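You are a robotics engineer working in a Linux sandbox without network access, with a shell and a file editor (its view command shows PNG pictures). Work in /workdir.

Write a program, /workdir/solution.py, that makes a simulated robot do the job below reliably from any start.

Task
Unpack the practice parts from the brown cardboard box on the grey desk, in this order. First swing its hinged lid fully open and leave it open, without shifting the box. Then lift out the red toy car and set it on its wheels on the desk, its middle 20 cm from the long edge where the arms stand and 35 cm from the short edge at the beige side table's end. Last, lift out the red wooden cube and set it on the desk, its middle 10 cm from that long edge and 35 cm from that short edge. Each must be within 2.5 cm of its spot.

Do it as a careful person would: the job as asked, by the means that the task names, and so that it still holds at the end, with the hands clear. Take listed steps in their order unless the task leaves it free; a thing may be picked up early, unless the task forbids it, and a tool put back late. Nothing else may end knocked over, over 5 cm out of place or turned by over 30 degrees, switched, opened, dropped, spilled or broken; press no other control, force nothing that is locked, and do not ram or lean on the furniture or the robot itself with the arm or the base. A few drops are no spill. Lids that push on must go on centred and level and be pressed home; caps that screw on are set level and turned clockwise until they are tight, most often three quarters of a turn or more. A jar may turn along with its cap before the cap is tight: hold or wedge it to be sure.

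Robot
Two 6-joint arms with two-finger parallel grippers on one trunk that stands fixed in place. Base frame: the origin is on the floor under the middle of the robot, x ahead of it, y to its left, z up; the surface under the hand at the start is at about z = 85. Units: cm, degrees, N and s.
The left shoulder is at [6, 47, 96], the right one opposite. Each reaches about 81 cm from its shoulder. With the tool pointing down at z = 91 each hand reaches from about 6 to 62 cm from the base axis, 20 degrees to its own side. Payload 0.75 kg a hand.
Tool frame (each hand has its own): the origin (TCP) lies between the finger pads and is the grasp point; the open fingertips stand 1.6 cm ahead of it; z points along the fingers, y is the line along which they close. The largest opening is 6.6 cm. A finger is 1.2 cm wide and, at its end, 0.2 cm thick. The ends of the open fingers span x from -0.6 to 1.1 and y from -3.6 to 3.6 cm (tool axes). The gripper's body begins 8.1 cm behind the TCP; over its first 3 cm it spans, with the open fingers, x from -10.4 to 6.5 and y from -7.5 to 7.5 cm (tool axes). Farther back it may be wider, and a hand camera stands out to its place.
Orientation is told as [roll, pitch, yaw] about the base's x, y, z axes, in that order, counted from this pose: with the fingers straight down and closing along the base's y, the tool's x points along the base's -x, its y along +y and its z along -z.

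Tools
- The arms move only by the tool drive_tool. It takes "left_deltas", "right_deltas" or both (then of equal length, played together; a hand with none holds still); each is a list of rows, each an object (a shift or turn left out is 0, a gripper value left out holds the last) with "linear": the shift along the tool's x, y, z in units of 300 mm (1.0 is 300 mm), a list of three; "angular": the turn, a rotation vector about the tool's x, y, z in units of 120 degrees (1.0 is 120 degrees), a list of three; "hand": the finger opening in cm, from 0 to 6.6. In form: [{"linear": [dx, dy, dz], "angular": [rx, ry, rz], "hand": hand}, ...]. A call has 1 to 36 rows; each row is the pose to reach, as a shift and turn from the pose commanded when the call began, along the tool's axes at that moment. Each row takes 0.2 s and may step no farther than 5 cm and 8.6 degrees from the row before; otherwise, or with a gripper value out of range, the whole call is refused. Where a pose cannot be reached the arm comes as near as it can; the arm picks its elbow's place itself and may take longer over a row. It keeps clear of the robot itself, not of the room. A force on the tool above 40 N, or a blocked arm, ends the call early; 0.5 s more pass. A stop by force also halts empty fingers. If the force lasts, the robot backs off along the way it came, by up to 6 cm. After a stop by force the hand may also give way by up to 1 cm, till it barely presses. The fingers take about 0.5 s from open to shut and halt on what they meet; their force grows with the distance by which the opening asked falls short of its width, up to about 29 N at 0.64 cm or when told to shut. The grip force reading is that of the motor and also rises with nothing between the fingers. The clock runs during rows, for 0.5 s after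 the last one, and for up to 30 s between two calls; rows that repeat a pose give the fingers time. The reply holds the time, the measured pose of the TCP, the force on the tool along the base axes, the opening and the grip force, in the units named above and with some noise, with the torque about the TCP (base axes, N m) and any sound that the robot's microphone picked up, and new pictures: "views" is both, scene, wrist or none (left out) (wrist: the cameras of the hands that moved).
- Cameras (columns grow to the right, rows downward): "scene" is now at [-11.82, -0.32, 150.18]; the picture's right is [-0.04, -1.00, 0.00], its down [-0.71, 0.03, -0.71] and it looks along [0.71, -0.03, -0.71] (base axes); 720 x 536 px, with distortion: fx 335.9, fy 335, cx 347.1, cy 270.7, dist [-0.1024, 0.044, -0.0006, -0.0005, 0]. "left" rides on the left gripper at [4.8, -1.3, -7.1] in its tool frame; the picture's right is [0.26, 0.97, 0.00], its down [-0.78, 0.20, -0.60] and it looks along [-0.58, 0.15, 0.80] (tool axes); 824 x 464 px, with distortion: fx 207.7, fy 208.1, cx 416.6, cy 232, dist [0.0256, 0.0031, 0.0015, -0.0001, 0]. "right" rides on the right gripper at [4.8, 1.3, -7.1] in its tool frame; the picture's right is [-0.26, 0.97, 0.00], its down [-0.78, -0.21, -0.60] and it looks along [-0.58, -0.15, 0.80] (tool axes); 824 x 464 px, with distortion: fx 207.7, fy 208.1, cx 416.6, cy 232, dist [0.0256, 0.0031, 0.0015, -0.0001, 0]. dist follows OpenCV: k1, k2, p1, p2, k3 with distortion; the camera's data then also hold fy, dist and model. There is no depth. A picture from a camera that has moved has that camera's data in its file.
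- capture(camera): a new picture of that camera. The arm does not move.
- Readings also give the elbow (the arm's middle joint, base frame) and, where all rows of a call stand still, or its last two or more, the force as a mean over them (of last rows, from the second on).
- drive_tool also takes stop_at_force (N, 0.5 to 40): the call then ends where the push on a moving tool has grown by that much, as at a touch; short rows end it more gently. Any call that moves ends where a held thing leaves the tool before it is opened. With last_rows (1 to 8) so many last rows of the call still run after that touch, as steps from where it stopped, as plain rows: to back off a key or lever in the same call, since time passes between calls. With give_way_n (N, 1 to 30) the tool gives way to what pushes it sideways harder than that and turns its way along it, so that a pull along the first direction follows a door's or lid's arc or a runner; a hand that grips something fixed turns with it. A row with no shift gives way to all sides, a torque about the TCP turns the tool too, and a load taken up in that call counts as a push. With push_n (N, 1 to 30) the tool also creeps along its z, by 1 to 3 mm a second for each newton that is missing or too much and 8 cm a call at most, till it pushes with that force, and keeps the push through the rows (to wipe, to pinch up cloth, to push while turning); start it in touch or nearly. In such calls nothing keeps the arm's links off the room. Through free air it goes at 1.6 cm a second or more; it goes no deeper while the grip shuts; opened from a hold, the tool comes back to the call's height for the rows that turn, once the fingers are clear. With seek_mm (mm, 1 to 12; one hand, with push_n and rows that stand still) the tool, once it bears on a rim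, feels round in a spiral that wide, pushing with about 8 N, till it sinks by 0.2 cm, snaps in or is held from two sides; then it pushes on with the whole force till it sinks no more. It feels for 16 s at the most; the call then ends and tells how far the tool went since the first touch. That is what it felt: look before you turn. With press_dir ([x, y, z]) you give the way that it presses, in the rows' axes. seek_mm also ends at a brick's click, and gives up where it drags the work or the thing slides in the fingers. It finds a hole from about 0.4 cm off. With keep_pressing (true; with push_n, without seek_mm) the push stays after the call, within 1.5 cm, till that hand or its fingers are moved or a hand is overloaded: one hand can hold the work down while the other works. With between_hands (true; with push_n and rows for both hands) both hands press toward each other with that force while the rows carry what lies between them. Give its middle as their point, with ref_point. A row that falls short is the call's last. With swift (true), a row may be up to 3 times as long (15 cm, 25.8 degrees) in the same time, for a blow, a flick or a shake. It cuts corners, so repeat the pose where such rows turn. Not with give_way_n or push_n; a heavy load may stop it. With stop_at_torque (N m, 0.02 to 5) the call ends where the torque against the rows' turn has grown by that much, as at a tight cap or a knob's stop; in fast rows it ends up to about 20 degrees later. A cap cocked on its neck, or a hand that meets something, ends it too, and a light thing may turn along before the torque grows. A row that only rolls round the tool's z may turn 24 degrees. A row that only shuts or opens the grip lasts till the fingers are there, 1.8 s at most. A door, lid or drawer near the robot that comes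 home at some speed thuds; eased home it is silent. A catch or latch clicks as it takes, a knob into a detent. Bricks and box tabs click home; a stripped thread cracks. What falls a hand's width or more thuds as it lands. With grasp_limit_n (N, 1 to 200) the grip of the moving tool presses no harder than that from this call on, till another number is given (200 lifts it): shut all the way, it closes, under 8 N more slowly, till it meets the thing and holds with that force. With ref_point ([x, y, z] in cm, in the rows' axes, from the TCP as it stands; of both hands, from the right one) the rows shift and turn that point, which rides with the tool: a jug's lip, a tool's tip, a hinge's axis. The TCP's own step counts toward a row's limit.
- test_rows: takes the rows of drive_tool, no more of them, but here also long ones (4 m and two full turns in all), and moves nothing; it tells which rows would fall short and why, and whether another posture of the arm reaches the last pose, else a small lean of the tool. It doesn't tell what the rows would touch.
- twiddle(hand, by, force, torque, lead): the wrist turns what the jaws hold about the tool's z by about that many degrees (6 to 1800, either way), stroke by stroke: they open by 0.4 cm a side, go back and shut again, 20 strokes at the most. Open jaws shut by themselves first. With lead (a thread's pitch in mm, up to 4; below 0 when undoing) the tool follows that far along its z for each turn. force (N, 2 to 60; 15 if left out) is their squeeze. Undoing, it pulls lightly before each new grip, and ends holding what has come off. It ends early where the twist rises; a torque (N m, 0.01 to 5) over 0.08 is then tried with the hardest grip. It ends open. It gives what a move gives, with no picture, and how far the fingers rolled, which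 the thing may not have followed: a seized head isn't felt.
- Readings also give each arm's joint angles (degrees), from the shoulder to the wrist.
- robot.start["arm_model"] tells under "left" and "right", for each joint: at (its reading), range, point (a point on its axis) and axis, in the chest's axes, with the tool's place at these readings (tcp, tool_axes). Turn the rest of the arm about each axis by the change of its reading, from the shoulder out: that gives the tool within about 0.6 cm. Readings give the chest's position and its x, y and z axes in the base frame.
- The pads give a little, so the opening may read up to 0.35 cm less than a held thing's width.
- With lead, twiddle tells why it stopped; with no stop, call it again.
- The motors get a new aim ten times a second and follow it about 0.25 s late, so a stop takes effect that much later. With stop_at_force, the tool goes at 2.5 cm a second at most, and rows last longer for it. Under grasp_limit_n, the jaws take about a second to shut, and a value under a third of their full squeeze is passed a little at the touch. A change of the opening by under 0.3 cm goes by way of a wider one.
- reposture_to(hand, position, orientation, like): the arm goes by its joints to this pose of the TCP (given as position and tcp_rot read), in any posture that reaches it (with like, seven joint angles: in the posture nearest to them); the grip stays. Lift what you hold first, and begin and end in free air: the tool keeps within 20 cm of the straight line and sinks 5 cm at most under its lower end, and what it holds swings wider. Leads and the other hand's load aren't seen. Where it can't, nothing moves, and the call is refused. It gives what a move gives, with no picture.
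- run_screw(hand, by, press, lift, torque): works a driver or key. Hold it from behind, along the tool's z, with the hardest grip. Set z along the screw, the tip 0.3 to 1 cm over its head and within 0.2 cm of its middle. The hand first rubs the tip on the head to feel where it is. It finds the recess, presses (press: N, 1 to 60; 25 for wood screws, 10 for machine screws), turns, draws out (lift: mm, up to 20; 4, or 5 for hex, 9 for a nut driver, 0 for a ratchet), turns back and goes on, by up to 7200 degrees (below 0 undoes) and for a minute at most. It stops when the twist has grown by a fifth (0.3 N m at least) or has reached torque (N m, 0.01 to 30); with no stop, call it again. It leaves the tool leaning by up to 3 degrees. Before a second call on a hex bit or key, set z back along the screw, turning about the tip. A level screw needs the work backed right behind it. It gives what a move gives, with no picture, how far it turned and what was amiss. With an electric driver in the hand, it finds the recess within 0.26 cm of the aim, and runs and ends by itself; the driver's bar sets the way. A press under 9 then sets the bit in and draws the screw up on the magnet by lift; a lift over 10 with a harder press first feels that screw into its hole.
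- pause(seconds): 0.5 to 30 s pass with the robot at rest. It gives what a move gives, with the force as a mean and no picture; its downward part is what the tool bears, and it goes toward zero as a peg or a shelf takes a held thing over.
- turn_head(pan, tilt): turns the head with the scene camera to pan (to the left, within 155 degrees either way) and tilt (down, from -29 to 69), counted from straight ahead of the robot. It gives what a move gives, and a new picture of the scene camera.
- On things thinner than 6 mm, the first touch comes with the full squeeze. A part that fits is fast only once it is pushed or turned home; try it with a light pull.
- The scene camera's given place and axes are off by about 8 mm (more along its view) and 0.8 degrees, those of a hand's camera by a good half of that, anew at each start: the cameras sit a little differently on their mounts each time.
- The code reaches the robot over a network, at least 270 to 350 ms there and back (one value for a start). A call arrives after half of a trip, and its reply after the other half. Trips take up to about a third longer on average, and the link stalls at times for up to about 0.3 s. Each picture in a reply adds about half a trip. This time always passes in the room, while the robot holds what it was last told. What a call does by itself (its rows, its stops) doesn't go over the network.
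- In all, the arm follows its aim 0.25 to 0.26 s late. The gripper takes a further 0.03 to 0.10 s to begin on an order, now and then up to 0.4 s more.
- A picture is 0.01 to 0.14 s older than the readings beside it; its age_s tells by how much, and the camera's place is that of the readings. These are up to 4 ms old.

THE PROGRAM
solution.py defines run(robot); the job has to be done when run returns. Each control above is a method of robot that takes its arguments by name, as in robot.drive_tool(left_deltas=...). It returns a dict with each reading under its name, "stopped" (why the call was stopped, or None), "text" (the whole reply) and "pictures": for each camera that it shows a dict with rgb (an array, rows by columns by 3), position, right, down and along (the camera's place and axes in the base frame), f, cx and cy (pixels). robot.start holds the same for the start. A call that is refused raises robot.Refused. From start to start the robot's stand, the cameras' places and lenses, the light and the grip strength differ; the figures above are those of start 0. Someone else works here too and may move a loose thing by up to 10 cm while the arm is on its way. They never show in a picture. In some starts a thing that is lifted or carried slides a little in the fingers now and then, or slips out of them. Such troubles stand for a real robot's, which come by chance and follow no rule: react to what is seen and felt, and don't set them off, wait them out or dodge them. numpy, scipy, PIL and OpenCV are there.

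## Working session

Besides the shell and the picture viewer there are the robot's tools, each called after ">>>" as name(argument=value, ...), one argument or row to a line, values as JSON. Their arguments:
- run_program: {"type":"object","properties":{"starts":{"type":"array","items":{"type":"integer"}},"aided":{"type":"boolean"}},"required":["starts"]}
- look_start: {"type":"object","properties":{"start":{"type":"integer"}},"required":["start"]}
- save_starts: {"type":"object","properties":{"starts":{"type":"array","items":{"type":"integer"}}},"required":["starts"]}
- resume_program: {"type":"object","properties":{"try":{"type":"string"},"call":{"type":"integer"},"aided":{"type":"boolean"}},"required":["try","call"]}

Start 0 reads:
t: 0.0
left_position: [33.06, 25.68, 109.74]
left_tcp_rot: [0.4, 0.5, 0.0]
left_ft_force: [0.1, -0.1, 0.9]
left_torque: [0.0, -0.04, 0.03]
left_gripper_width: 6.61
left_grasp_force: 0.1
left_joint angles: [38.2, -2.1, 0.0, 85.3, 0.0, 97.4, 38.1]
left_elbow: [9.8, 44.0, 126.21]
right_position: [28.28, -6.61, 109.66]
right_tcp_rot: [-0.6, 0.3, -0.1]
right_ft_force: [-0.3, -1.0, -1.0]
right_torque: [-0.01, -0.01, -0.02]
right_gripper_width: 6.61
right_grasp_force: 0.0
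right_joint angles: [61.2, 24.0, 0.0, 49.3, 0.0, 107.4, 61.2]
right_elbow: [14.51, -31.61, 121.01]
chest position: [0.01, -0.01, 96.0]
chest axes: [[1.0, -0.0002, 0.0], [0.0002, 1.0, 0.0], [0.0, 0.0, 1.0]]
head pan, tilt: [-2.1, 44.9]
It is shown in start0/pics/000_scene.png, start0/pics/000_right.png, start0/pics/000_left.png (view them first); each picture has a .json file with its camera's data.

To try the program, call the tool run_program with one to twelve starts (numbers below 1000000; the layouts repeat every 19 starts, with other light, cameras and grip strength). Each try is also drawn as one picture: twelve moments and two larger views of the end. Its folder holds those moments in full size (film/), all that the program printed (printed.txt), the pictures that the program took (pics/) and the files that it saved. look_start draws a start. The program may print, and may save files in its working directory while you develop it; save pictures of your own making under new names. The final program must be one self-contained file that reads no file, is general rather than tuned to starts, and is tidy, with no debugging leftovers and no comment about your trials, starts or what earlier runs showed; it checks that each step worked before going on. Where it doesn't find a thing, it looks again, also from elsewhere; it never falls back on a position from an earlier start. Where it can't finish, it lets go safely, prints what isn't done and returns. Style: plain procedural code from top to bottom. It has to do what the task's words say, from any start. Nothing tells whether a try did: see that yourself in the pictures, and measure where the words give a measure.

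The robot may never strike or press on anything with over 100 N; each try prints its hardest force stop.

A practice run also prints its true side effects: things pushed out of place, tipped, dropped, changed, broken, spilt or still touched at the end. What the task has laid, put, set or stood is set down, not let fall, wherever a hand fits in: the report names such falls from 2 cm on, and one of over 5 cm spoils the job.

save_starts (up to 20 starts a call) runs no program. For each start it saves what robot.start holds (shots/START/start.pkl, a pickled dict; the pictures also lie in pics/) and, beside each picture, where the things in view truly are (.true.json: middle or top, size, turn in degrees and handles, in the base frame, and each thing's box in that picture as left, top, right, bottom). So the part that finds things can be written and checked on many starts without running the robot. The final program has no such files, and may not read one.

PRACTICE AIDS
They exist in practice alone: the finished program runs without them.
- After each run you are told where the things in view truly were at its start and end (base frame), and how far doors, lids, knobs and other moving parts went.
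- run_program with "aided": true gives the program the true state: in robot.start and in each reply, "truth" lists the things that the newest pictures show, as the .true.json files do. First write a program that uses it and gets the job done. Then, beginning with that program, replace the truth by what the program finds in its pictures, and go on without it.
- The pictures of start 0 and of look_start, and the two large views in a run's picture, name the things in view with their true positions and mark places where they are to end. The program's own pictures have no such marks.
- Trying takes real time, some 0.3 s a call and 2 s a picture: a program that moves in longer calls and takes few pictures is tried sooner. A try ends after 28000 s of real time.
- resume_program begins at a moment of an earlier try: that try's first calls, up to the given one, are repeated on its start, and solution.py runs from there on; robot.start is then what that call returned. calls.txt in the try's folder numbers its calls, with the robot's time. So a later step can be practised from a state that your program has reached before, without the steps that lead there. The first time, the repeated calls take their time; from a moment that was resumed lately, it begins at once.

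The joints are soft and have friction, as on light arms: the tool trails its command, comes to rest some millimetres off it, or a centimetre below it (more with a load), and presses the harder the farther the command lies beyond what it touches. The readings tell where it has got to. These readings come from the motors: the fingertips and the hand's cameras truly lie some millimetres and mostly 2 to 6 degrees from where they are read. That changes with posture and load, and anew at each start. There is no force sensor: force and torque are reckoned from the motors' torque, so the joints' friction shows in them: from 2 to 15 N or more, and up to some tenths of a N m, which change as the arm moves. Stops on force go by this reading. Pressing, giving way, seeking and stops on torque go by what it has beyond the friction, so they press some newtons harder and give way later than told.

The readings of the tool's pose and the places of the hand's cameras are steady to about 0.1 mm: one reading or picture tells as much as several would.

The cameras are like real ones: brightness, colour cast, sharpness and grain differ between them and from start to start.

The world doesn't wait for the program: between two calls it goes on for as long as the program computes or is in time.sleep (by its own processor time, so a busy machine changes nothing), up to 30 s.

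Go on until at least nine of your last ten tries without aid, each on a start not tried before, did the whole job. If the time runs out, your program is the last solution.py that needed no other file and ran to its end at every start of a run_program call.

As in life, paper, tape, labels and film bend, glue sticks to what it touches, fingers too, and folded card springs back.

```bash
cd /workdir; ls -laR . | head -50; cat start0/pics/*.json; nproc; python3 -V; pip list 2>/dev/null
```

```text
.:
total 16
drwxr-xr-x  4 agent agent 4096 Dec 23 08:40 .
drwxr-xr-x 22 root  root  4096 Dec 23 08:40 ..
drwxr-xr-x  2 agent agent 4096 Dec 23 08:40 pics
drwxr-xr-x  3 agent agent 4096 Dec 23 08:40 start0

./pics:
total 8
drwxr-xr-x 2 agent agent 4096 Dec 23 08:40 .
drwxr-xr-x 4 agent agent 4096 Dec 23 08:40 ..

./start0:
total 12
drwxr-xr-x 3 agent agent 4096 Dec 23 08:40 .
drwxr-xr-x 4 agent agent 4096 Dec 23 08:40 ..
drwxr-xr-x 2 agent agent 4096 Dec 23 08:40 pics

./start0/pics:
total 1488
drwxr-xr-x 2 agent agent   4096 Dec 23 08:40 .
drwxr-xr-x 3 agent agent   4096 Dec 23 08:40 ..
-rw-r--r-- 1 agent agent    273 Jan  1  1970 000_left.json
-rw-r--r-- 1 agent agent 454287 Jan  1  1970 000_left.png
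-rw-r--r-- 1 agent agent    275 Jan  1  1970 000_right.json
-rw-r--r-- 1 agent agent 521558 Jan  1  1970 000_right.png
-rw-r--r-- 1 agent agent    276 Jan  1  1970 000_scene.json
-rw-r--r-- 1 agent agent 523139 Jan  1  1970 000_scene.png
{"position": [28.34, 24.4, 116.83], "right": [-0.2559, 0.9667, 0.0089], "down": [0.7794, 0.2008, 0.5935], "along": [0.5718, 0.1586, -0.8048], "f": 207.7, "cx": 416.6, "cy": 232.0, "fy": 208.1, "dist": [0.0256, 0.0031, 0.0015, -0.0001, 0], "model": "radial", "age_s": 0.038}{"position": [23.62, -5.14, 116.73], "right": [0.2567, 0.9665, -0.0101], "down": [0.7775, -0.2003, 0.5961], "along": [0.5741, -0.1609, -0.8029], "f": 207.7, "cx": 416.6, "cy": 232.0, "fy": 208.1, "dist": [0.0256, 0.0031, 0.0015, -0.0001, 0], "model": "radial", "age_s": 0.03}{"position": [-11.82, -0.32, 150.18], "right": [-0.0363, -0.9993, 0.0], "down": [-0.7052, 0.0256, -0.7085], "along": [0.708, -0.0257, -0.7057], "f": 335.9, "cx": 347.1, "cy": 270.7, "fy": 335.0, "dist": [-0.1024, 0.044, -0.0006, -0.0005, 0], "model": "radial", "age_s": 0.022}2
Python 3.13.15
```

View /workdir/start0/pics/000_scene.png

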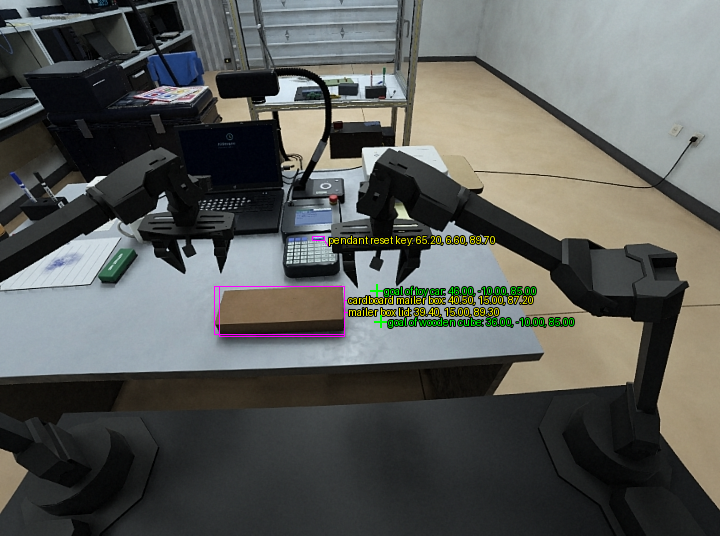

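View /workdir/start0/pics/000_right.png

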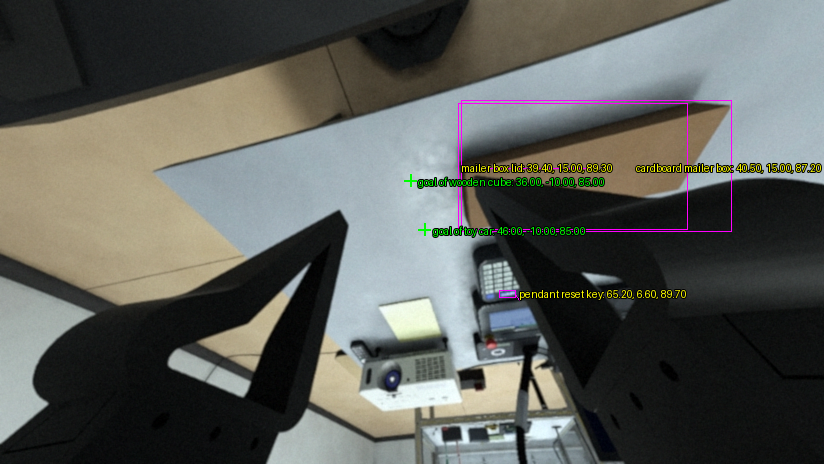

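View /workdir/start0/pics/000_left.png

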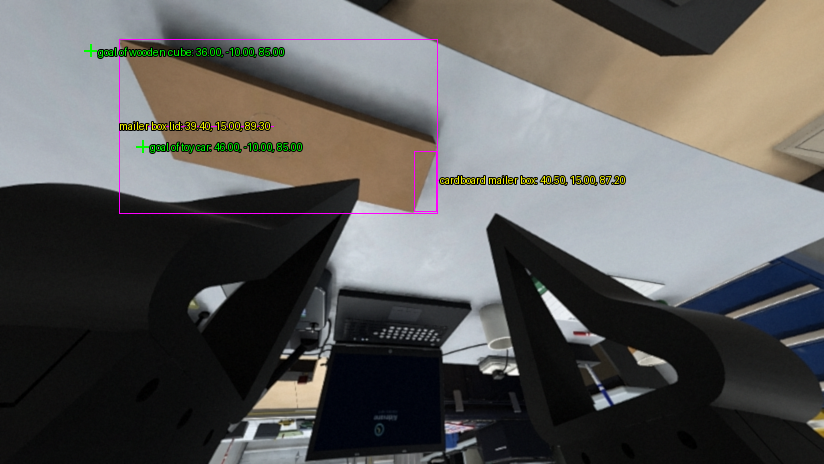

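>>> save_starts(
  starts=[0,1,2,3,4,5,6,7,8,9,10,11,12,13,14,15,16,17,18],
)

```text
shots/0: start.pkl, pics/000_scene.true.json, pics/000_right.true.json, pics/000_left.true.json
shots/1: start.pkl, pics/000_scene.true.json, pics/000_right.true.json, pics/000_left.true.json
shots/2: start.pkl, pics/000_scene.true.json, pics/000_right.true.json, pics/000_left.true.json
shots/3: start.pkl, pics/000_scene.true.json, pics/000_right.true.json, pics/000_left.true.json
shots/4: start.pkl, pics/000_scene.true.json, pics/000_right.true.json, pics/000_left.true.json
shots/5: start.pkl, pics/000_scene.true.json, pics/000_right.true.json, pics/000_left.true.json
shots/6: start.pkl, pics/000_scene.true.json, pics/000_right.true.json, pics/000_left.true.json
shots/7: start.pkl, pics/000_scene.true.json, pics/000_right.true.json, pics/000_left.true.json
shots/8: start.pkl, pics/000_scene.true.json, pics/000_right.true.json, pics/000_left.true.json
shots/9: start.pkl, pics/000_scene.true.json, pics/000_right.true.json, pics/000_left.true.json
shots/10: start.pkl, pics/000_scene.true.json, pics/000_right.true.json, pics/000_left.true.json
shots/11: start.pkl, pics/000_scene.true.json, pics/000_right.true.json, pics/000_left.true.json
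shots/12: start.pkl, pics/000_scene.true.json, pics/000_right.true.json, pics/000_left.true.json
shots/13: start.pkl, pics/000_scene.true.json, pics/000_right.true.json, pics/000_left.true.json
shots/14: start.pkl, pics/000_scene.true.json, pics/000_right.true.json, pics/000_left.true.json
shots/15: start.pkl, pics/000_scene.true.json, pics/000_right.true.json, pics/000_left.true.json
shots/16: start.pkl, pics/000_scene.true.json, pics/000_right.true.json, pics/000_left.true.json
shots/17: start.pkl, pics/000_scene.true.json, pics/000_right.true.json, pics/000_left.true.json
shots/18: start.pkl, pics/000_scene.true.json, pics/000_right.true.json, pics/000_left.true.json
```

```bash
cd /workdir; ls shots/0 shots/0/pics; cat shots/0/pics/*.true.json; python3 -c "
import pickle
s=pickle.load(open('shots/0/start.pkl','rb'))
for k,v in s.items():
    if k=='pictures':
        for c,p in v.items(): print(c,{a:(b if a!='rgb' else b.shape) for a,b in p.items()})
    else: print(k,':',v)
"
```

```text
shots/0:
pics
start.pkl

shots/0/pics:
000_left.json
000_left.png
000_left.true.json
000_right.json
000_right.png
000_right.true.json
000_scene.json
000_scene.png
000_scene.true.json
{"time_s": 0.0, "things": [{"name": "mailer box lid", "centre": [39.4, 15.0, 89.3], "handles": [[35.5, 15.0, 89.7]], "moves": "turns", "axis": [0.0, 1.0, 0.0], "pivot": [45.7, 15.0, 89.7], "now": -0.0, "shut_open": [0.0, 150.0], "box": [119, 39, 437, 213]}, {"name": "grey desk front strip", "top": [38.5, 25.0, 85.0], "size": [120.0, 24.0], "yaw": -90.0}, {"name": "cardboard mailer box", "centre": [40.5, 15.0, 87.2], "size": [29.6, 10.4, 4.5], "yaw": -90.0, "tilt": 0, "foot_top_z": [85.0, 89.5], "box": [414, 151, 436, 211]}, {"name": "pendant reset key", "centre": [65.2, 6.6, 89.7], "handles": [[65.2,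 6.6, 89.9]], "moves": "slides", "axis": [0.0, 0.0, -1.0], "now": -0.0, "shut_open": [0.0, 0.2]}]}{"time_s": 0.0, "things": [{"name": "mailer box lid", "centre": [39.4, 15.0, 89.3], "handles": [[35.5, 15.0, 89.7]], "moves": "turns", "axis": [0.0, 1.0, 0.0], "pivot": [45.7, 15.0, 89.7], "now": -0.0, "shut_open": [0.0, 150.0], "box": [461, 100, 731, 231]}, {"name": "grey desk front strip", "top": [38.5, 25.0, 85.0], "size": [120.0, 24.0], "yaw": -90.0}, {"name": "cardboard mailer box", "centre": [40.5, 15.0, 87.2], "size": [29.6, 10.4, 4.5], "yaw": -90.0, "tilt": 0, "foot_top_z": [85.0, 89.5], "box": [458, 103, 687, 229]}, {"name": "pendant reset key", "centre": [65.2, 6.6, 89.7], "handles": [[65.2, 6.6, 89.9]], "moves": "slides", "axis": [0.0, 0.0, -1.0], "now": -0.0, "shut_open": [0.0, 0.2], "box": [499, 290, 515, 297]}]}{"time_s": 0.0, "things": [{"name": "mailer box lid", "centre": [39.4, 15.0, 89.3], "handles": [[35.5, 15.0, 89.7]], "moves": "turns", "axis": [0.0, 1.0, 0.0], "pivot": [45.7, 15.0, 89.7], "now": -0.0, "shut_open": [0.0, 150.0], "box": [214, 286, 344, 334]}, {"name": "grey desk front strip", "top": [38.5, 25.0, 85.0], "size": [120.0, 24.0], "yaw": -90.0}, {"name": "cardboard mailer box", "centre": [40.5, 15.0, 87.2], "size": [29.6, 10.4, 4.5], "yaw": -90.0, "tilt": 0, "foot_top_z": [85.0, 89.5], "box": [219, 286, 344, 336]}, {"name": "pendant reset key", "centre": [65.2, 6.6, 89.7], "handles": [[65.2, 6.6, 89.9]], "moves": "slides", "axis": [0.0, 0.0, -1.0], "now": -0.0, "shut_open": [0.0, 0.2], "box": [312, 236, 324, 240]}]}stopped : None
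text : t: 0.0
left_position: [33.06, 25.68, 109.74]
left_tcp_rot: [0.4, 0.5, 0.0]
left_ft_force: [0.1, -0.1, 0.9]
left_torque: [0.0, -0.04, 0.03]
left_gripper_width: 6.61
left_grasp_force: 0.1
left_joint angles: [38.2, -2.1, 0.0, 85.3, 0.0, 97.4, 38.1]
left_elbow: [9.8, 44.0, 126.21]
right_position: [28.28, -6.61, 109.66]
right_tcp_rot: [-0.6, 0.3, -0.1]
right_ft_force: [-0.3, -1.0, -1.0]
right_torque: [-0.01, -0.01, -0.02]
right_gripper_width: 6.61
right_grasp_force: 0.0
right_joint angles: [61.2, 24.0, 0.0, 49.3, 0.0, 107.4, 61.2]
right_elbow: [14.51, -31.61, 121.01]
chest position: [0.01, -0.01, 96.0]
chest axes: [[1.0, -0.0002, 0.0], [0.0002, 1.0, 0.0], [0.0, 0.0, 1.0]]
head pan, tilt: [-2.1, 44.9]
t : 0.0
left_position : [33.06, 25.68, 109.74]
left_tcp_rot : [0.4, 0.5, 0.0]
left_ft_force : [0.1, -0.1, 0.9]
left_torque : [0.0, -0.04, 0.03]
left_gripper_width : 6.61
left_grasp_force : 0.1
left_joint angles : [38.2, -2.1, 0.0, 85.3, 0.0, 97.4, 38.1]
left_elbow : [9.8, 44.0, 126.21]
right_position : [28.28, -6.61, 109.66]
right_tcp_rot : [-0.6, 0.3, -0.1]
right_ft_force : [-0.3, -1.0, -1.0]
right_torque : [-0.01, -0.01, -0.02]
right_gripper_width : 6.61
right_grasp_force : 0.0
right_joint angles : [61.2, 24.0, 0.0, 49.3, 0.0, 107.4, 61.2]
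right_elbow : [14.51, -31.61, 121.01]
chest position : [0.01, -0.01, 96.0]
chest axes : [[1.0, -0.0002, 0.0], [0.0002, 1.0, 0.0], [0.0, 0.0, 1.0]]
head pan, tilt : [-2.1, 44.9]
scene {'position': array([-11.82,  -0.32, 150.18]), 'right': array([-0.0363, -0.9993,  0.    ]), 'down': array([-0.7052,  0.0256, -0.7085]), 'along': array([ 0.708 , -0.0257, -0.7057]), 'f': 335.9, 'cx': 347.1, 'cy': 270.7, 'fy': 335.0, 'dist': array([-0.1024,  0.044 , -0.0006, -0.0005,  0.    ]), 'model': 'radial', 'age_s': 0.022, 'rgb': (536, 720, 3)}
right {'position': array([ 23.62,  -5.14, 116.73]), 'right': array([ 0.2567,  0.9665, -0.0101]), 'down': array([ 0.7775, -0.2003,  0.5961]), 'along': array([ 0.5741, -0.1609, -0.8029]), 'f': 207.7, 'cx': 416.6, 'cy': 232.0, 'fy': 208.1, 'dist': array([ 0.0256,  0.0031,  0.0015, -0.0001,  0.    ]), 'model': 'radial', 'age_s': 0.03, 'rgb': (464, 824, 3)}
left {'position': array([ 28.34,  24.4 , 116.83]), 'right': array([-0.2559,  0.9667,  0.0089]), 'down': array([0.7794, 0.2008, 0.5935]), 'along': array([ 0.5718,  0.1586, -0.8048]), 'f': 207.7, 'cx': 416.6, 'cy': 232.0, 'fy': 208.1, 'dist': array([ 0.0256,  0.0031,  0.0015, -0.0001,  0.    ]), 'model': 'radial', 'age_s': 0.038, 'rgb': (464, 824, 3)}
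arm_model : {'left': {'at': [38.21, -2.05, 0.0, 85.31, -0.01, 97.39, 38.13], 'range': [[-175.0, 175.0], [-104.0, 70.0], [0.0, 0.0], [2.0, 178.0], [-175.0, 175.0], [-105.0, 126.0], [-175.0, 175.0]], 'point': [[6.0, 47.0, -4.8], [6.0, 47.0, 0.0], [6.0, 47.0, 0.0], [9.83, 43.98, 30.19], [25.44, 31.7, 32.54], [33.24, 25.56, 33.72], [33.15, 25.63, 23.24]], 'axis': [[0.0, 0.0, -1.0], [0.6185, 0.7857, 0.0], [0.0, 0.0, 0.0], [0.6185, 0.7857, 0.0], [-0.7803, 0.6143, -0.1175], [0.6185, 0.7858, 0.0002], [0.0088, -0.0072, 0.9999]], 'slides': [False, False, False, False, False, False, False], 'tcp': [33.07, 25.7, 13.75], 'tool_axes': [[-1.0, 0.0006, 0.008], [0.0006, 1.0, 0.0071], [-0.008, 0.0072, -0.9999]]}, 'right': {'at': [61.16, 23.96, 0.0, 49.31, 0.0, 107.39, 61.16], 'range': [[-175.0, 175.0], [-104.0, 70.0], [0.0, 0.0], [2.0, 178.0], [-175.0, 175.0], [-105.0, 126.0], [-175.0, 175.0]], 'point': [[6.0, -47.0, -4.81], [6.0, -47.0, 0.0], [6.0, -47.0, 0.0], [14.5, -31.56, 25.0], [23.74, -14.78, 30.75], [28.36, -6.4, 33.63], [28.3, -6.5, 23.16]], 'axis': [[0.0, 0.0, 1.0], [-0.876, 0.4824, 0.0], [0.0, 0.0, 0.0], [-0.876, 0.4824, 0.0], [0.462, 0.8389, 0.2879], [-0.876, 0.4824, 0.0001], [-0.0056, -0.01, -0.9999]], 'slides': [False, False, False, False, False, False, False], 'tcp': [28.26, -6.6, 13.66], 'tool_axes': [[-1.0, 0.0008, 0.0048], [0.0007, 1.0, -0.01], [-0.0048, -0.01, -0.9999]]}}
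```

```bash
cd /workdir; python3 -c "
import pickle,json
import numpy as np
from PIL import Image
for i in range(19):
    s=pickle.load(open(f'shots/{i}/start.pkl','rb'))
    T={}
    for c in ['scene','left','right']:
        for t in json.load(open(f'shots/{i}/pics/000_{c}.true.json'))['things']:
            T[t['name']]=t
    print('---',i,s['left_position'],s['right_position'],s['head pan, tilt'],s['pictures']['scene']['position'], s['chest position'])
    for n,t in T.items():
        print('   ',n,{k:v for k,v in t.items() if k not in ('name','box','moves')})
ims=[Image.open(f'shots/{i}/pics/000_scene.png') for i in range(19)]
for k in range(0,19,6):
    M=Image.new('RGB',(720*3,536*2))
    for j,im in enumerate(ims[k:k+6]): M.paste(im,(720*(j%3),536*(j//3)))
    M.save(f'pics/mont{k}.png')
"
```

```text
--- 0 [33.06, 25.68, 109.74] [28.28, -6.61, 109.66] [-2.1, 44.9] [-11.82  -0.32 150.18] [0.01, -0.01, 96.0]
    mailer box lid {'centre': [39.4, 15.0, 89.3], 'handles': [[35.5, 15.0, 89.7]], 'axis': [0.0, 1.0, 0.0], 'pivot': [45.7, 15.0, 89.7], 'now': -0.0, 'shut_open': [0.0, 150.0]}
    grey desk front strip {'top': [38.5, 25.0, 85.0], 'size': [120.0, 24.0], 'yaw': -90.0}
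    cardboard mailer box {'centre': [40.5, 15.0, 87.2], 'size': [29.6, 10.4, 4.5], 'yaw': -90.0, 'tilt': 0, 'foot_top_z': [85.0, 89.5]}
    pendant reset key {'centre': [65.2, 6.6, 89.7], 'handles': [[65.2, 6.6, 89.9]], 'axis': [0.0, 0.0, -1.0], 'now': -0.0, 'shut_open': [0.0, 0.2]}
--- 1 [31.42, 16.35, 109.71] [26.99, -10.63, 109.67] [-15.3, 59.1] [-13.66  -1.93 148.17] [0.01, -0.01, 96.0]
    mailer box lid {'centre': [34.4, 10.0, 89.3], 'handles': [[30.5, 10.0, 89.7]], 'axis': [0.0, 1.0, 0.0], 'pivot': [40.7, 10.0, 89.7], 'now': -0.0, 'shut_open': [0.0, 150.0]}
    grey desk front strip {'top': [33.5, 20.0, 85.0], 'size': [120.0, 24.0], 'yaw': -90.0}
    cardboard mailer box {'centre': [35.5, 10.0, 87.2], 'size': [29.6, 10.4, 4.5], 'yaw': -90.0, 'tilt': 0, 'foot_top_z': [85.0, 89.5]}
    pendant reset key {'centre': [60.2, 1.6, 89.7], 'handles': [[60.2, 1.6, 89.9]], 'axis': [0.0, 0.0, -1.0], 'now': -0.0, 'shut_open': [0.0, 0.2]}
    teach pendant {'centre': [64.9, 3.7, 88.1], 'size': [18.8, 32.7, 6.2], 'yaw': -89.0, 'tilt': 0, 'foot_top_z': [85.0, 91.2]}
--- 2 [34.02, 24.41, 109.74] [28.91, -2.73, 109.86] [9.2, 52.7] [-12.72   1.29 149.03] [0.01, -0.01, 96.02]
    mailer box lid {'centre': [34.4, 15.0, 89.3], 'handles': [[30.5, 15.0, 89.7]], 'axis': [0.0, 1.0, 0.0], 'pivot': [40.7, 15.0, 89.7], 'now': -0.0, 'shut_open': [0.0, 150.0]}
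    grey desk front strip {'top': [33.5, 25.0, 85.0], 'size': [120.0, 24.0], 'yaw': -90.0}
    cardboard mailer box {'centre': [35.5, 15.0, 87.2], 'size': [29.6, 10.4, 4.5], 'yaw': -90.0, 'tilt': 0, 'foot_top_z': [85.0, 89.5]}
    pendant reset key {'centre': [60.2, 6.6, 89.7], 'handles': [[60.2, 6.6, 89.9]], 'axis': [0.0, 0.0, -1.0], 'now': -0.0, 'shut_open': [0.0, 0.2]}
    teach pendant {'centre': [64.9, 8.7, 88.1], 'size': [18.8, 32.7, 6.2], 'yaw': -89.0, 'tilt': 0, 'foot_top_z': [85.0, 91.2]}
--- 3 [30.86, 17.34, 109.71] [28.07, -7.21, 109.64] [-6.6, 41.7] [-11.59  -1.05 150.68] [0.01, -0.02, 96.01]
    mailer box lid {'centre': [39.4, 15.0, 89.3], 'handles': [[35.5, 15.0, 89.7]], 'axis': [0.0, 1.0, 0.0], 'pivot': [45.7, 15.0, 89.7], 'now': -0.0, 'shut_open': [0.0, 150.0]}
    grey desk front strip {'top': [38.5, 25.0, 85.0], 'size': [120.0, 24.0], 'yaw': -90.0}
    cardboard mailer box {'centre': [40.5, 15.0, 87.2], 'size': [29.6, 10.4, 4.5], 'yaw': -90.0, 'tilt': 0, 'foot_top_z': [85.0, 89.5]}
    pendant reset key {'centre': [65.2, 6.6, 89.7], 'handles': [[65.2, 6.6, 89.9]], 'axis': [0.0, 0.0, -1.0], 'now': -0.0, 'shut_open': [0.0, 0.2]}
--- 4 [30.87, 17.48, 109.78] [26.7, -11.48, 111.96] [-16.3, 47.7] [-12.43  -2.42 149.75] [0.0, 0.01, 96.0]
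    mailer box lid {'centre': [34.4, 10.0, 89.3], 'handles': [[30.5, 10.0, 89.7]], 'axis': [0.0, 1.0, 0.0], 'pivot': [40.7, 10.0, 89.7], 'now': -0.0, 'shut_open': [0.0, 150.0]}
    grey desk front strip {'top': [33.5, 20.0, 85.0], 'size': [120.0, 24.0], 'yaw': -90.0}
    cardboard mailer box {'centre': [35.5, 10.0, 87.2], 'size': [29.6, 10.4, 4.5], 'yaw': -90.0, 'tilt': 0, 'foot_top_z': [85.0, 89.5]}
    pendant reset key {'centre': [60.2, 1.6, 89.7], 'handles': [[60.2, 1.6, 89.9]], 'axis': [0.0, 0.0, -1.0], 'now': -0.0, 'shut_open': [0.0, 0.2]}
    teach pendant {'centre': [64.9, 3.7, 88.1], 'size': [18.8, 32.7, 6.2], 'yaw': -89.0, 'tilt': 0, 'foot_top_z': [85.0, 91.2]}
--- 5 [29.18, 20.09, 111.85] [28.02, -7.52, 109.59] [-7.9, 46.9] [-12.09  -1.19 149.88] [0.01, -0.01, 96.0]
    mailer box lid {'centre': [34.4, 15.0, 89.3], 'handles': [[30.5, 15.0, 89.7]], 'axis': [0.0, 1.0, 0.0], 'pivot': [40.7, 15.0, 89.7], 'now': -0.0, 'shut_open': [0.0, 150.0]}
    grey desk front strip {'top': [33.5, 25.0, 85.0], 'size': [120.0, 24.0], 'yaw': -90.0}
    cardboard mailer box {'centre': [35.5, 15.0, 87.2], 'size': [29.6, 10.4, 4.5], 'yaw': -90.0, 'tilt': 0, 'foot_top_z': [85.0, 89.5]}
    pendant reset key {'centre': [60.2, 6.6, 89.7], 'handles': [[60.2, 6.6, 89.9]], 'axis': [0.0, 0.0, -1.0], 'now': -0.0, 'shut_open': [0.0, 0.2]}
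--- 6 [29.04, 20.43, 114.42] [28.27, -6.66, 111.76] [-5.0, 42.4] [-11.63  -0.8  150.57] [-0.01, 0.01, 96.01]
    mailer box lid {'centre': [39.4, 15.0, 89.3], 'handles': [[35.5, 15.0, 89.7]], 'axis': [0.0, 1.0, 0.0], 'pivot': [45.7, 15.0, 89.7], 'now': -0.0, 'shut_open': [0.0, 150.0]}
    grey desk front strip {'top': [38.5, 25.0, 85.0], 'size': [120.0, 24.0], 'yaw': -90.0}
    cardboard mailer box {'centre': [40.5, 15.0, 87.2], 'size': [29.6, 10.4, 4.5], 'yaw': -90.0, 'tilt': 0, 'foot_top_z': [85.0, 89.5]}
    pendant reset key {'centre': [65.2, 6.6, 89.7], 'handles': [[65.2, 6.6, 89.9]], 'axis': [0.0, 0.0, -1.0], 'now': -0.0, 'shut_open': [0.0, 0.2]}
--- 7 [30.45, 18.21, 109.75] [27.48, -9.25, 109.69] [5.3, 60.8] [-13.65   0.65 147.94] [-0.01, -0.0, 96.01]
    mailer box lid {'centre': [34.4, 10.0, 89.3], 'handles': [[30.5, 10.0, 89.7]], 'axis': [0.0, 1.0, 0.0], 'pivot': [40.7, 10.0, 89.7], 'now': -0.0, 'shut_open': [0.0, 150.0]}
    grey desk front strip {'top': [33.5, 20.0, 85.0], 'size': [120.0, 24.0], 'yaw': -90.0}
    cardboard mailer box {'centre': [35.5, 10.0, 87.2], 'size': [29.6, 10.4, 4.5], 'yaw': -90.0, 'tilt': 0, 'foot_top_z': [85.0, 89.5]}
    pendant reset key {'centre': [60.2, 1.6, 89.7], 'handles': [[60.2, 1.6, 89.9]], 'axis': [0.0, 0.0, -1.0], 'now': -0.0, 'shut_open': [0.0, 0.2]}
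    teach pendant {'centre': [64.9, 3.7, 88.1], 'size': [18.8, 32.7, 6.2], 'yaw': -89.0, 'tilt': 0, 'foot_top_z': [85.0, 91.2]}
--- 8 [29.96, 18.97, 109.74] [28.38, -6.11, 109.62] [-5.0, 48.9] [-12.25  -0.74 149.57] [0.01, 0.0, 95.99]
    mailer box lid {'centre': [34.4, 15.0, 89.3], 'handles': [[30.5, 15.0, 89.7]], 'axis': [0.0, 1.0, 0.0], 'pivot': [40.7, 15.0, 89.7], 'now': -0.0, 'shut_open': [0.0, 150.0]}
    grey desk front strip {'top': [33.5, 25.0, 85.0], 'size': [120.0, 24.0], 'yaw': -90.0}
    cardboard mailer box {'centre': [35.5, 15.0, 87.2], 'size': [29.6, 10.4, 4.5], 'yaw': -90.0, 'tilt': 0, 'foot_top_z': [85.0, 89.5]}
    pendant reset key {'centre': [60.2, 6.6, 89.7], 'handles': [[60.2, 6.6, 89.9]], 'axis': [0.0, 0.0, -1.0], 'now': -0.0, 'shut_open': [0.0, 0.2]}
    teach pendant {'centre': [64.9, 8.7, 88.1], 'size': [18.8, 32.7, 6.2], 'yaw': -89.0, 'tilt': 0, 'foot_top_z': [85.0, 91.2]}
--- 9 [31.03, 17.08, 109.76] [28.32, -6.51, 109.63] [8.3, 49.2] [-12.34   1.22 149.53] [-0.0, -0.01, 95.99]
    mailer box lid {'centre': [39.4, 15.0, 89.3], 'handles': [[35.5, 15.0, 89.7]], 'axis': [0.0, 1.0, 0.0], 'pivot': [45.7, 15.0, 89.7], 'now': -0.0, 'shut_open': [0.0, 150.0]}
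    grey desk front strip {'top': [38.5, 25.0, 85.0], 'size': [120.0, 24.0], 'yaw': -90.0}
    cardboard mailer box {'centre': [40.5, 15.0, 87.2], 'size': [29.6, 10.4, 4.5], 'yaw': -90.0, 'tilt': 0, 'foot_top_z': [85.0, 89.5]}
    pendant reset key {'centre': [65.2, 6.6, 89.7], 'handles': [[65.2, 6.6, 89.9]], 'axis': [0.0, 0.0, -1.0], 'now': -0.0, 'shut_open': [0.0, 0.2]}
--- 10 [31.42, 16.44, 109.73] [28.07, -7.46, 109.7] [-16.3, 50.0] [-12.67  -2.36 149.4 ] [-0.0, -0.01, 95.99]
    mailer box lid {'centre': [34.4, 10.0, 89.3], 'handles': [[30.5, 10.0, 89.7]], 'axis': [0.0, 1.0, 0.0], 'pivot': [40.7, 10.0, 89.7], 'now': -0.0, 'shut_open': [0.0, 150.0]}
    grey desk front strip {'top': [33.5, 20.0, 85.0], 'size': [120.0, 24.0], 'yaw': -90.0}
    cardboard mailer box {'centre': [35.5, 10.0, 87.2], 'size': [29.6, 10.4, 4.5], 'yaw': -90.0, 'tilt': 0, 'foot_top_z': [85.0, 89.5]}
    pendant reset key {'centre': [60.2, 1.6, 89.7], 'handles': [[60.2, 1.6, 89.9]], 'axis': [0.0, 0.0, -1.0], 'now': -0.0, 'shut_open': [0.0, 0.2]}
    teach pendant {'centre': [64.9, 3.7, 88.1], 'size': [18.8, 32.7, 6.2], 'yaw': -89.0, 'tilt': 0, 'foot_top_z': [85.0, 91.2]}
--- 11 [30.59, 17.97, 113.8] [28.07, -7.31, 109.57] [-10.9, 46.4] [-12.12  -1.66 149.95] [0.01, 0.0, 96.0]
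    mailer box lid {'centre': [34.4, 15.0, 89.3], 'handles': [[30.5, 15.0, 89.7]], 'axis': [0.0, 1.0, 0.0], 'pivot': [40.7, 15.0, 89.7], 'now': -0.0, 'shut_open': [0.0, 150.0]}
    grey desk front strip {'top': [33.5, 25.0, 85.0], 'size': [120.0, 24.0], 'yaw': -90.0}
    cardboard mailer box {'centre': [35.5, 15.0, 87.2], 'size': [29.6, 10.4, 4.5], 'yaw': -90.0, 'tilt': 0, 'foot_top_z': [85.0, 89.5]}
    pendant reset key {'centre': [60.2, 6.6, 89.7], 'handles': [[60.2, 6.6, 89.9]], 'axis': [0.0, 0.0, -1.0], 'now': -0.0, 'shut_open': [0.0, 0.2]}
--- 12 [31.78, 15.71, 109.74] [27.88, -7.93, 109.6] [-9.8, 42.4] [-11.73  -1.54 150.57] [-0.02, -0.0, 95.99]
    mailer box lid {'centre': [34.4, 10.0, 89.3], 'handles': [[30.5, 10.0, 89.7]], 'axis': [0.0, 1.0, 0.0], 'pivot': [40.7, 10.0, 89.7], 'now': -0.0, 'shut_open': [0.0, 150.0]}
    grey desk front strip {'top': [33.5, 20.0, 85.0], 'size': [120.0, 24.0], 'yaw': -90.0}
    cardboard mailer box {'centre': [35.5, 10.0, 87.2], 'size': [29.6, 10.4, 4.5], 'yaw': -90.0, 'tilt': 0, 'foot_top_z': [85.0, 89.5]}
    pendant reset key {'centre': [60.2, 1.6, 89.7], 'handles': [[60.2, 1.6, 89.9]], 'axis': [0.0, 0.0, -1.0], 'now': -0.0, 'shut_open': [0.0, 0.2]}
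    teach pendant {'centre': [64.9, 3.7, 88.1], 'size': [18.8, 32.7, 6.2], 'yaw': -89.0, 'tilt': 0, 'foot_top_z': [85.0, 91.2]}
--- 13 [34.58, 23.64, 109.78] [28.63, -4.97, 109.6] [-1.6, 58.4] [-13.31  -0.21 148.25] [0.01, 0.01, 96.02]
    mailer box lid {'centre': [34.4, 15.0, 89.3], 'handles': [[30.5, 15.0, 89.7]], 'axis': [0.0, 1.0, 0.0], 'pivot': [40.7, 15.0, 89.7], 'now': -0.0, 'shut_open': [0.0, 150.0]}
    grey desk front strip {'top': [33.5, 25.0, 85.0], 'size': [120.0, 24.0], 'yaw': -90.0}
    cardboard mailer box {'centre': [35.5, 15.0, 87.2], 'size': [29.6, 10.4, 4.5], 'yaw': -90.0, 'tilt': 0, 'foot_top_z': [85.0, 89.5]}
    pendant reset key {'centre': [60.2, 6.6, 89.7], 'handles': [[60.2, 6.6, 89.9]], 'axis': [0.0, 0.0, -1.0], 'now': -0.0, 'shut_open': [0.0, 0.2]}
    teach pendant {'centre': [64.9, 8.7, 88.1], 'size': [18.8, 32.7, 6.2], 'yaw': -89.0, 'tilt': 0, 'foot_top_z': [85.0, 91.2]}
--- 14 [32.05, 26.94, 109.83] [28.8, -3.42, 109.62] [-8.2, 42.8] [-11.72  -1.3  150.51] [0.01, -0.01, 96.0]
    mailer box lid {'centre': [34.4, 15.0, 89.3], 'handles': [[30.5, 15.0, 89.7]], 'axis': [0.0, 1.0, 0.0], 'pivot': [40.7, 15.0, 89.7], 'now': -0.0, 'shut_open': [0.0, 150.0]}
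    grey desk front strip {'top': [33.5, 25.0, 85.0], 'size': [120.0, 24.0], 'yaw': -90.0}
    cardboard mailer box {'centre': [35.5, 15.0, 87.2], 'size': [29.6, 10.4, 4.5], 'yaw': -90.0, 'tilt': 0, 'foot_top_z': [85.0, 89.5]}
    pendant reset key {'centre': [60.2, 6.6, 89.7], 'handles': [[60.2, 6.6, 89.9]], 'axis': [0.0, 0.0, -1.0], 'now': -0.0, 'shut_open': [0.0, 0.2]}
    teach pendant {'centre': [64.9, 8.7, 88.1], 'size': [18.8, 32.7, 6.2], 'yaw': -89.0, 'tilt': 0, 'foot_top_z': [85.0, 91.2]}
--- 15 [30.66, 17.71, 109.76] [28.92, -2.62, 109.61] [1.6, 51.8] [-12.53   0.23 149.15] [-0.01, -0.01, 96.0]
    mailer box lid {'centre': [34.4, 15.0, 89.3], 'handles': [[30.5, 15.0, 89.7]], 'axis': [0.0, 1.0, 0.0], 'pivot': [40.7, 15.0, 89.7], 'now': -0.0, 'shut_open': [0.0, 150.0]}
    grey desk front strip {'top': [33.5, 25.0, 85.0], 'size': [120.0, 24.0], 'yaw': -90.0}
    cardboard mailer box {'centre': [35.5, 15.0, 87.2], 'size': [29.6, 10.4, 4.5], 'yaw': -90.0, 'tilt': 0, 'foot_top_z': [85.0, 89.5]}
    pendant reset key {'centre': [60.2, 6.6, 89.7], 'handles': [[60.2, 6.6, 89.9]], 'axis': [0.0, 0.0, -1.0], 'now': -0.0, 'shut_open': [0.0, 0.2]}
    teach pendant {'centre': [64.9, 8.7, 88.1], 'size': [18.8, 32.7, 6.2], 'yaw': -89.0, 'tilt': 0, 'foot_top_z': [85.0, 91.2]}
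--- 16 [29.1, 20.24, 114.27] [28.58, -4.82, 109.62] [3.0, 52.1] [-12.56   0.43 149.11] [-0.02, -0.0, 95.99]
    mailer box lid {'centre': [34.4, 15.0, 89.3], 'handles': [[30.5, 15.0, 89.7]], 'axis': [0.0, 1.0, 0.0], 'pivot': [40.7, 15.0, 89.7], 'now': -0.0, 'shut_open': [0.0, 150.0]}
    grey desk front strip {'top': [33.5, 25.0, 85.0], 'size': [120.0, 24.0], 'yaw': -90.0}
    cardboard mailer box {'centre': [35.5, 15.0, 87.2], 'size': [29.6, 10.4, 4.5], 'yaw': -90.0, 'tilt': 0, 'foot_top_z': [85.0, 89.5]}
    pendant reset key {'centre': [60.2, 6.6, 89.7], 'handles': [[60.2, 6.6, 89.9]], 'axis': [0.0, 0.0, -1.0], 'now': -0.0, 'shut_open': [0.0, 0.2]}
--- 17 [34.41, 23.88, 109.78] [28.91, -2.59, 109.56] [1.0, 60.9] [-1.3630e+01  1.3000e-01  1.4794e+02] [-0.01, -0.0, 96.0]
    mailer box lid {'centre': [34.4, 15.0, 89.3], 'handles': [[30.5, 15.0, 89.7]], 'axis': [0.0, 1.0, 0.0], 'pivot': [40.7, 15.0, 89.7], 'now': -0.0, 'shut_open': [0.0, 150.0]}
    grey desk front strip {'top': [33.5, 25.0, 85.0], 'size': [120.0, 24.0], 'yaw': -90.0}
    cardboard mailer box {'centre': [35.5, 15.0, 87.2], 'size': [29.6, 10.4, 4.5], 'yaw': -90.0, 'tilt': 0, 'foot_top_z': [85.0, 89.5]}
    pendant reset key {'centre': [60.2, 6.6, 89.7], 'handles': [[60.2, 6.6, 89.9]], 'axis': [0.0, 0.0, -1.0], 'now': -0.0, 'shut_open': [0.0, 0.2]}
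    teach pendant {'centre': [64.9, 8.7, 88.1], 'size': [18.8, 32.7, 6.2], 'yaw': -89.0, 'tilt': 0, 'foot_top_z': [85.0, 91.2]}
--- 18 [30.38, 18.31, 109.82] [28.92, -2.76, 109.57] [2.7, 43.3] [-11.69   0.43 150.42] [0.01, 0.01, 96.01]
    mailer box lid {'centre': [34.4, 15.0, 89.3], 'handles': [[30.5, 15.0, 89.7]], 'axis': [0.0, 1.0, 0.0], 'pivot': [40.7, 15.0, 89.7], 'now': -0.0, 'shut_open': [0.0, 150.0]}
    grey desk front strip {'top': [33.5, 25.0, 85.0], 'size': [120.0, 24.0], 'yaw': -90.0}
    cardboard mailer box {'centre': [35.5, 15.0, 87.2], 'size': [29.6, 10.4, 4.5], 'yaw': -90.0, 'tilt': 0, 'foot_top_z': [85.0, 89.5]}
    pendant reset key {'centre': [60.2, 6.6, 89.7], 'handles': [[60.2, 6.6, 89.9]], 'axis': [0.0, 0.0, -1.0], 'now': -0.0, 'shut_open': [0.0, 0.2]}
    teach pendant {'centre': [64.9, 8.7, 88.1], 'size': [18.8, 32.7, 6.2], 'yaw': -89.0, 'tilt': 0, 'foot_top_z': [85.0, 91.2]}
```

View /workdir/pics/mont0.png

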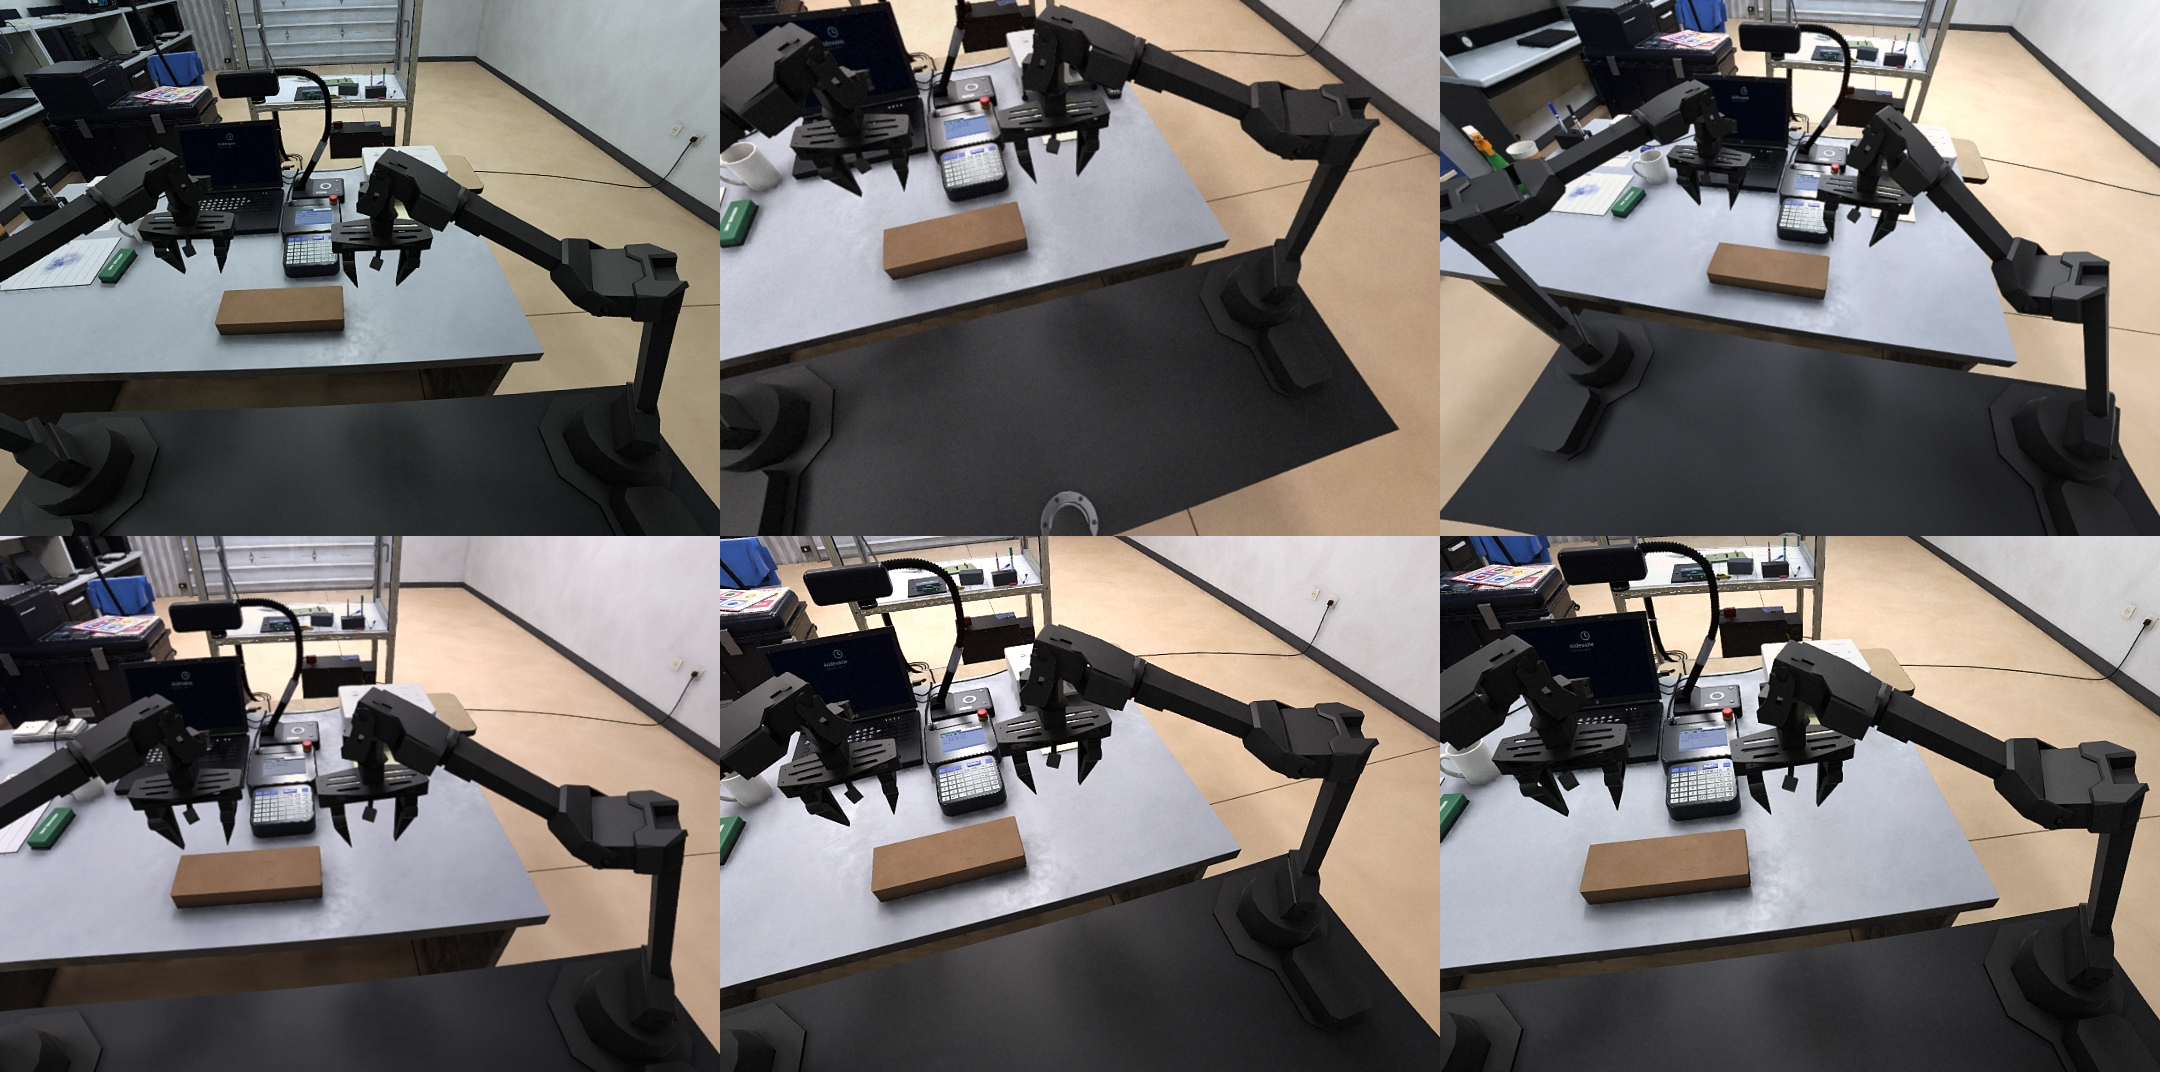

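```bash
cd /workdir; python3 -c "
import json
from PIL import Image, ImageOps
M=Image.new('RGB',(1800,1200))
for j,(i,c) in enumerate([(1,'scene'),(2,'scene'),(1,'right'),(0,'left'),(9,'right'),(6,'left')]):
    t=[t for t in json.load(open(f'shots/{i}/pics/000_{c}.true.json'))['things'] if t['name']=='mailer box lid'][0]
    b=t['box']; cx=(b[0]+b[2])/2; cy=(b[1]+b[3])/2; w=(b[2]-b[0])*0.6
    im=Image.open(f'shots/{i}/pics/000_{c}.png').crop((int(cx-w),int(cy-w*4/9),int(cx+w),int(cy+w*4/9))).resize((900,400),Image.BICUBIC)
    im=im.point(lambda v:int(255*(v/255)**0.7))
    M.paste(im,(900*(j%2),400*(j//2)))
M.save('pics/z.png')
"
```

```text
(no output)
```

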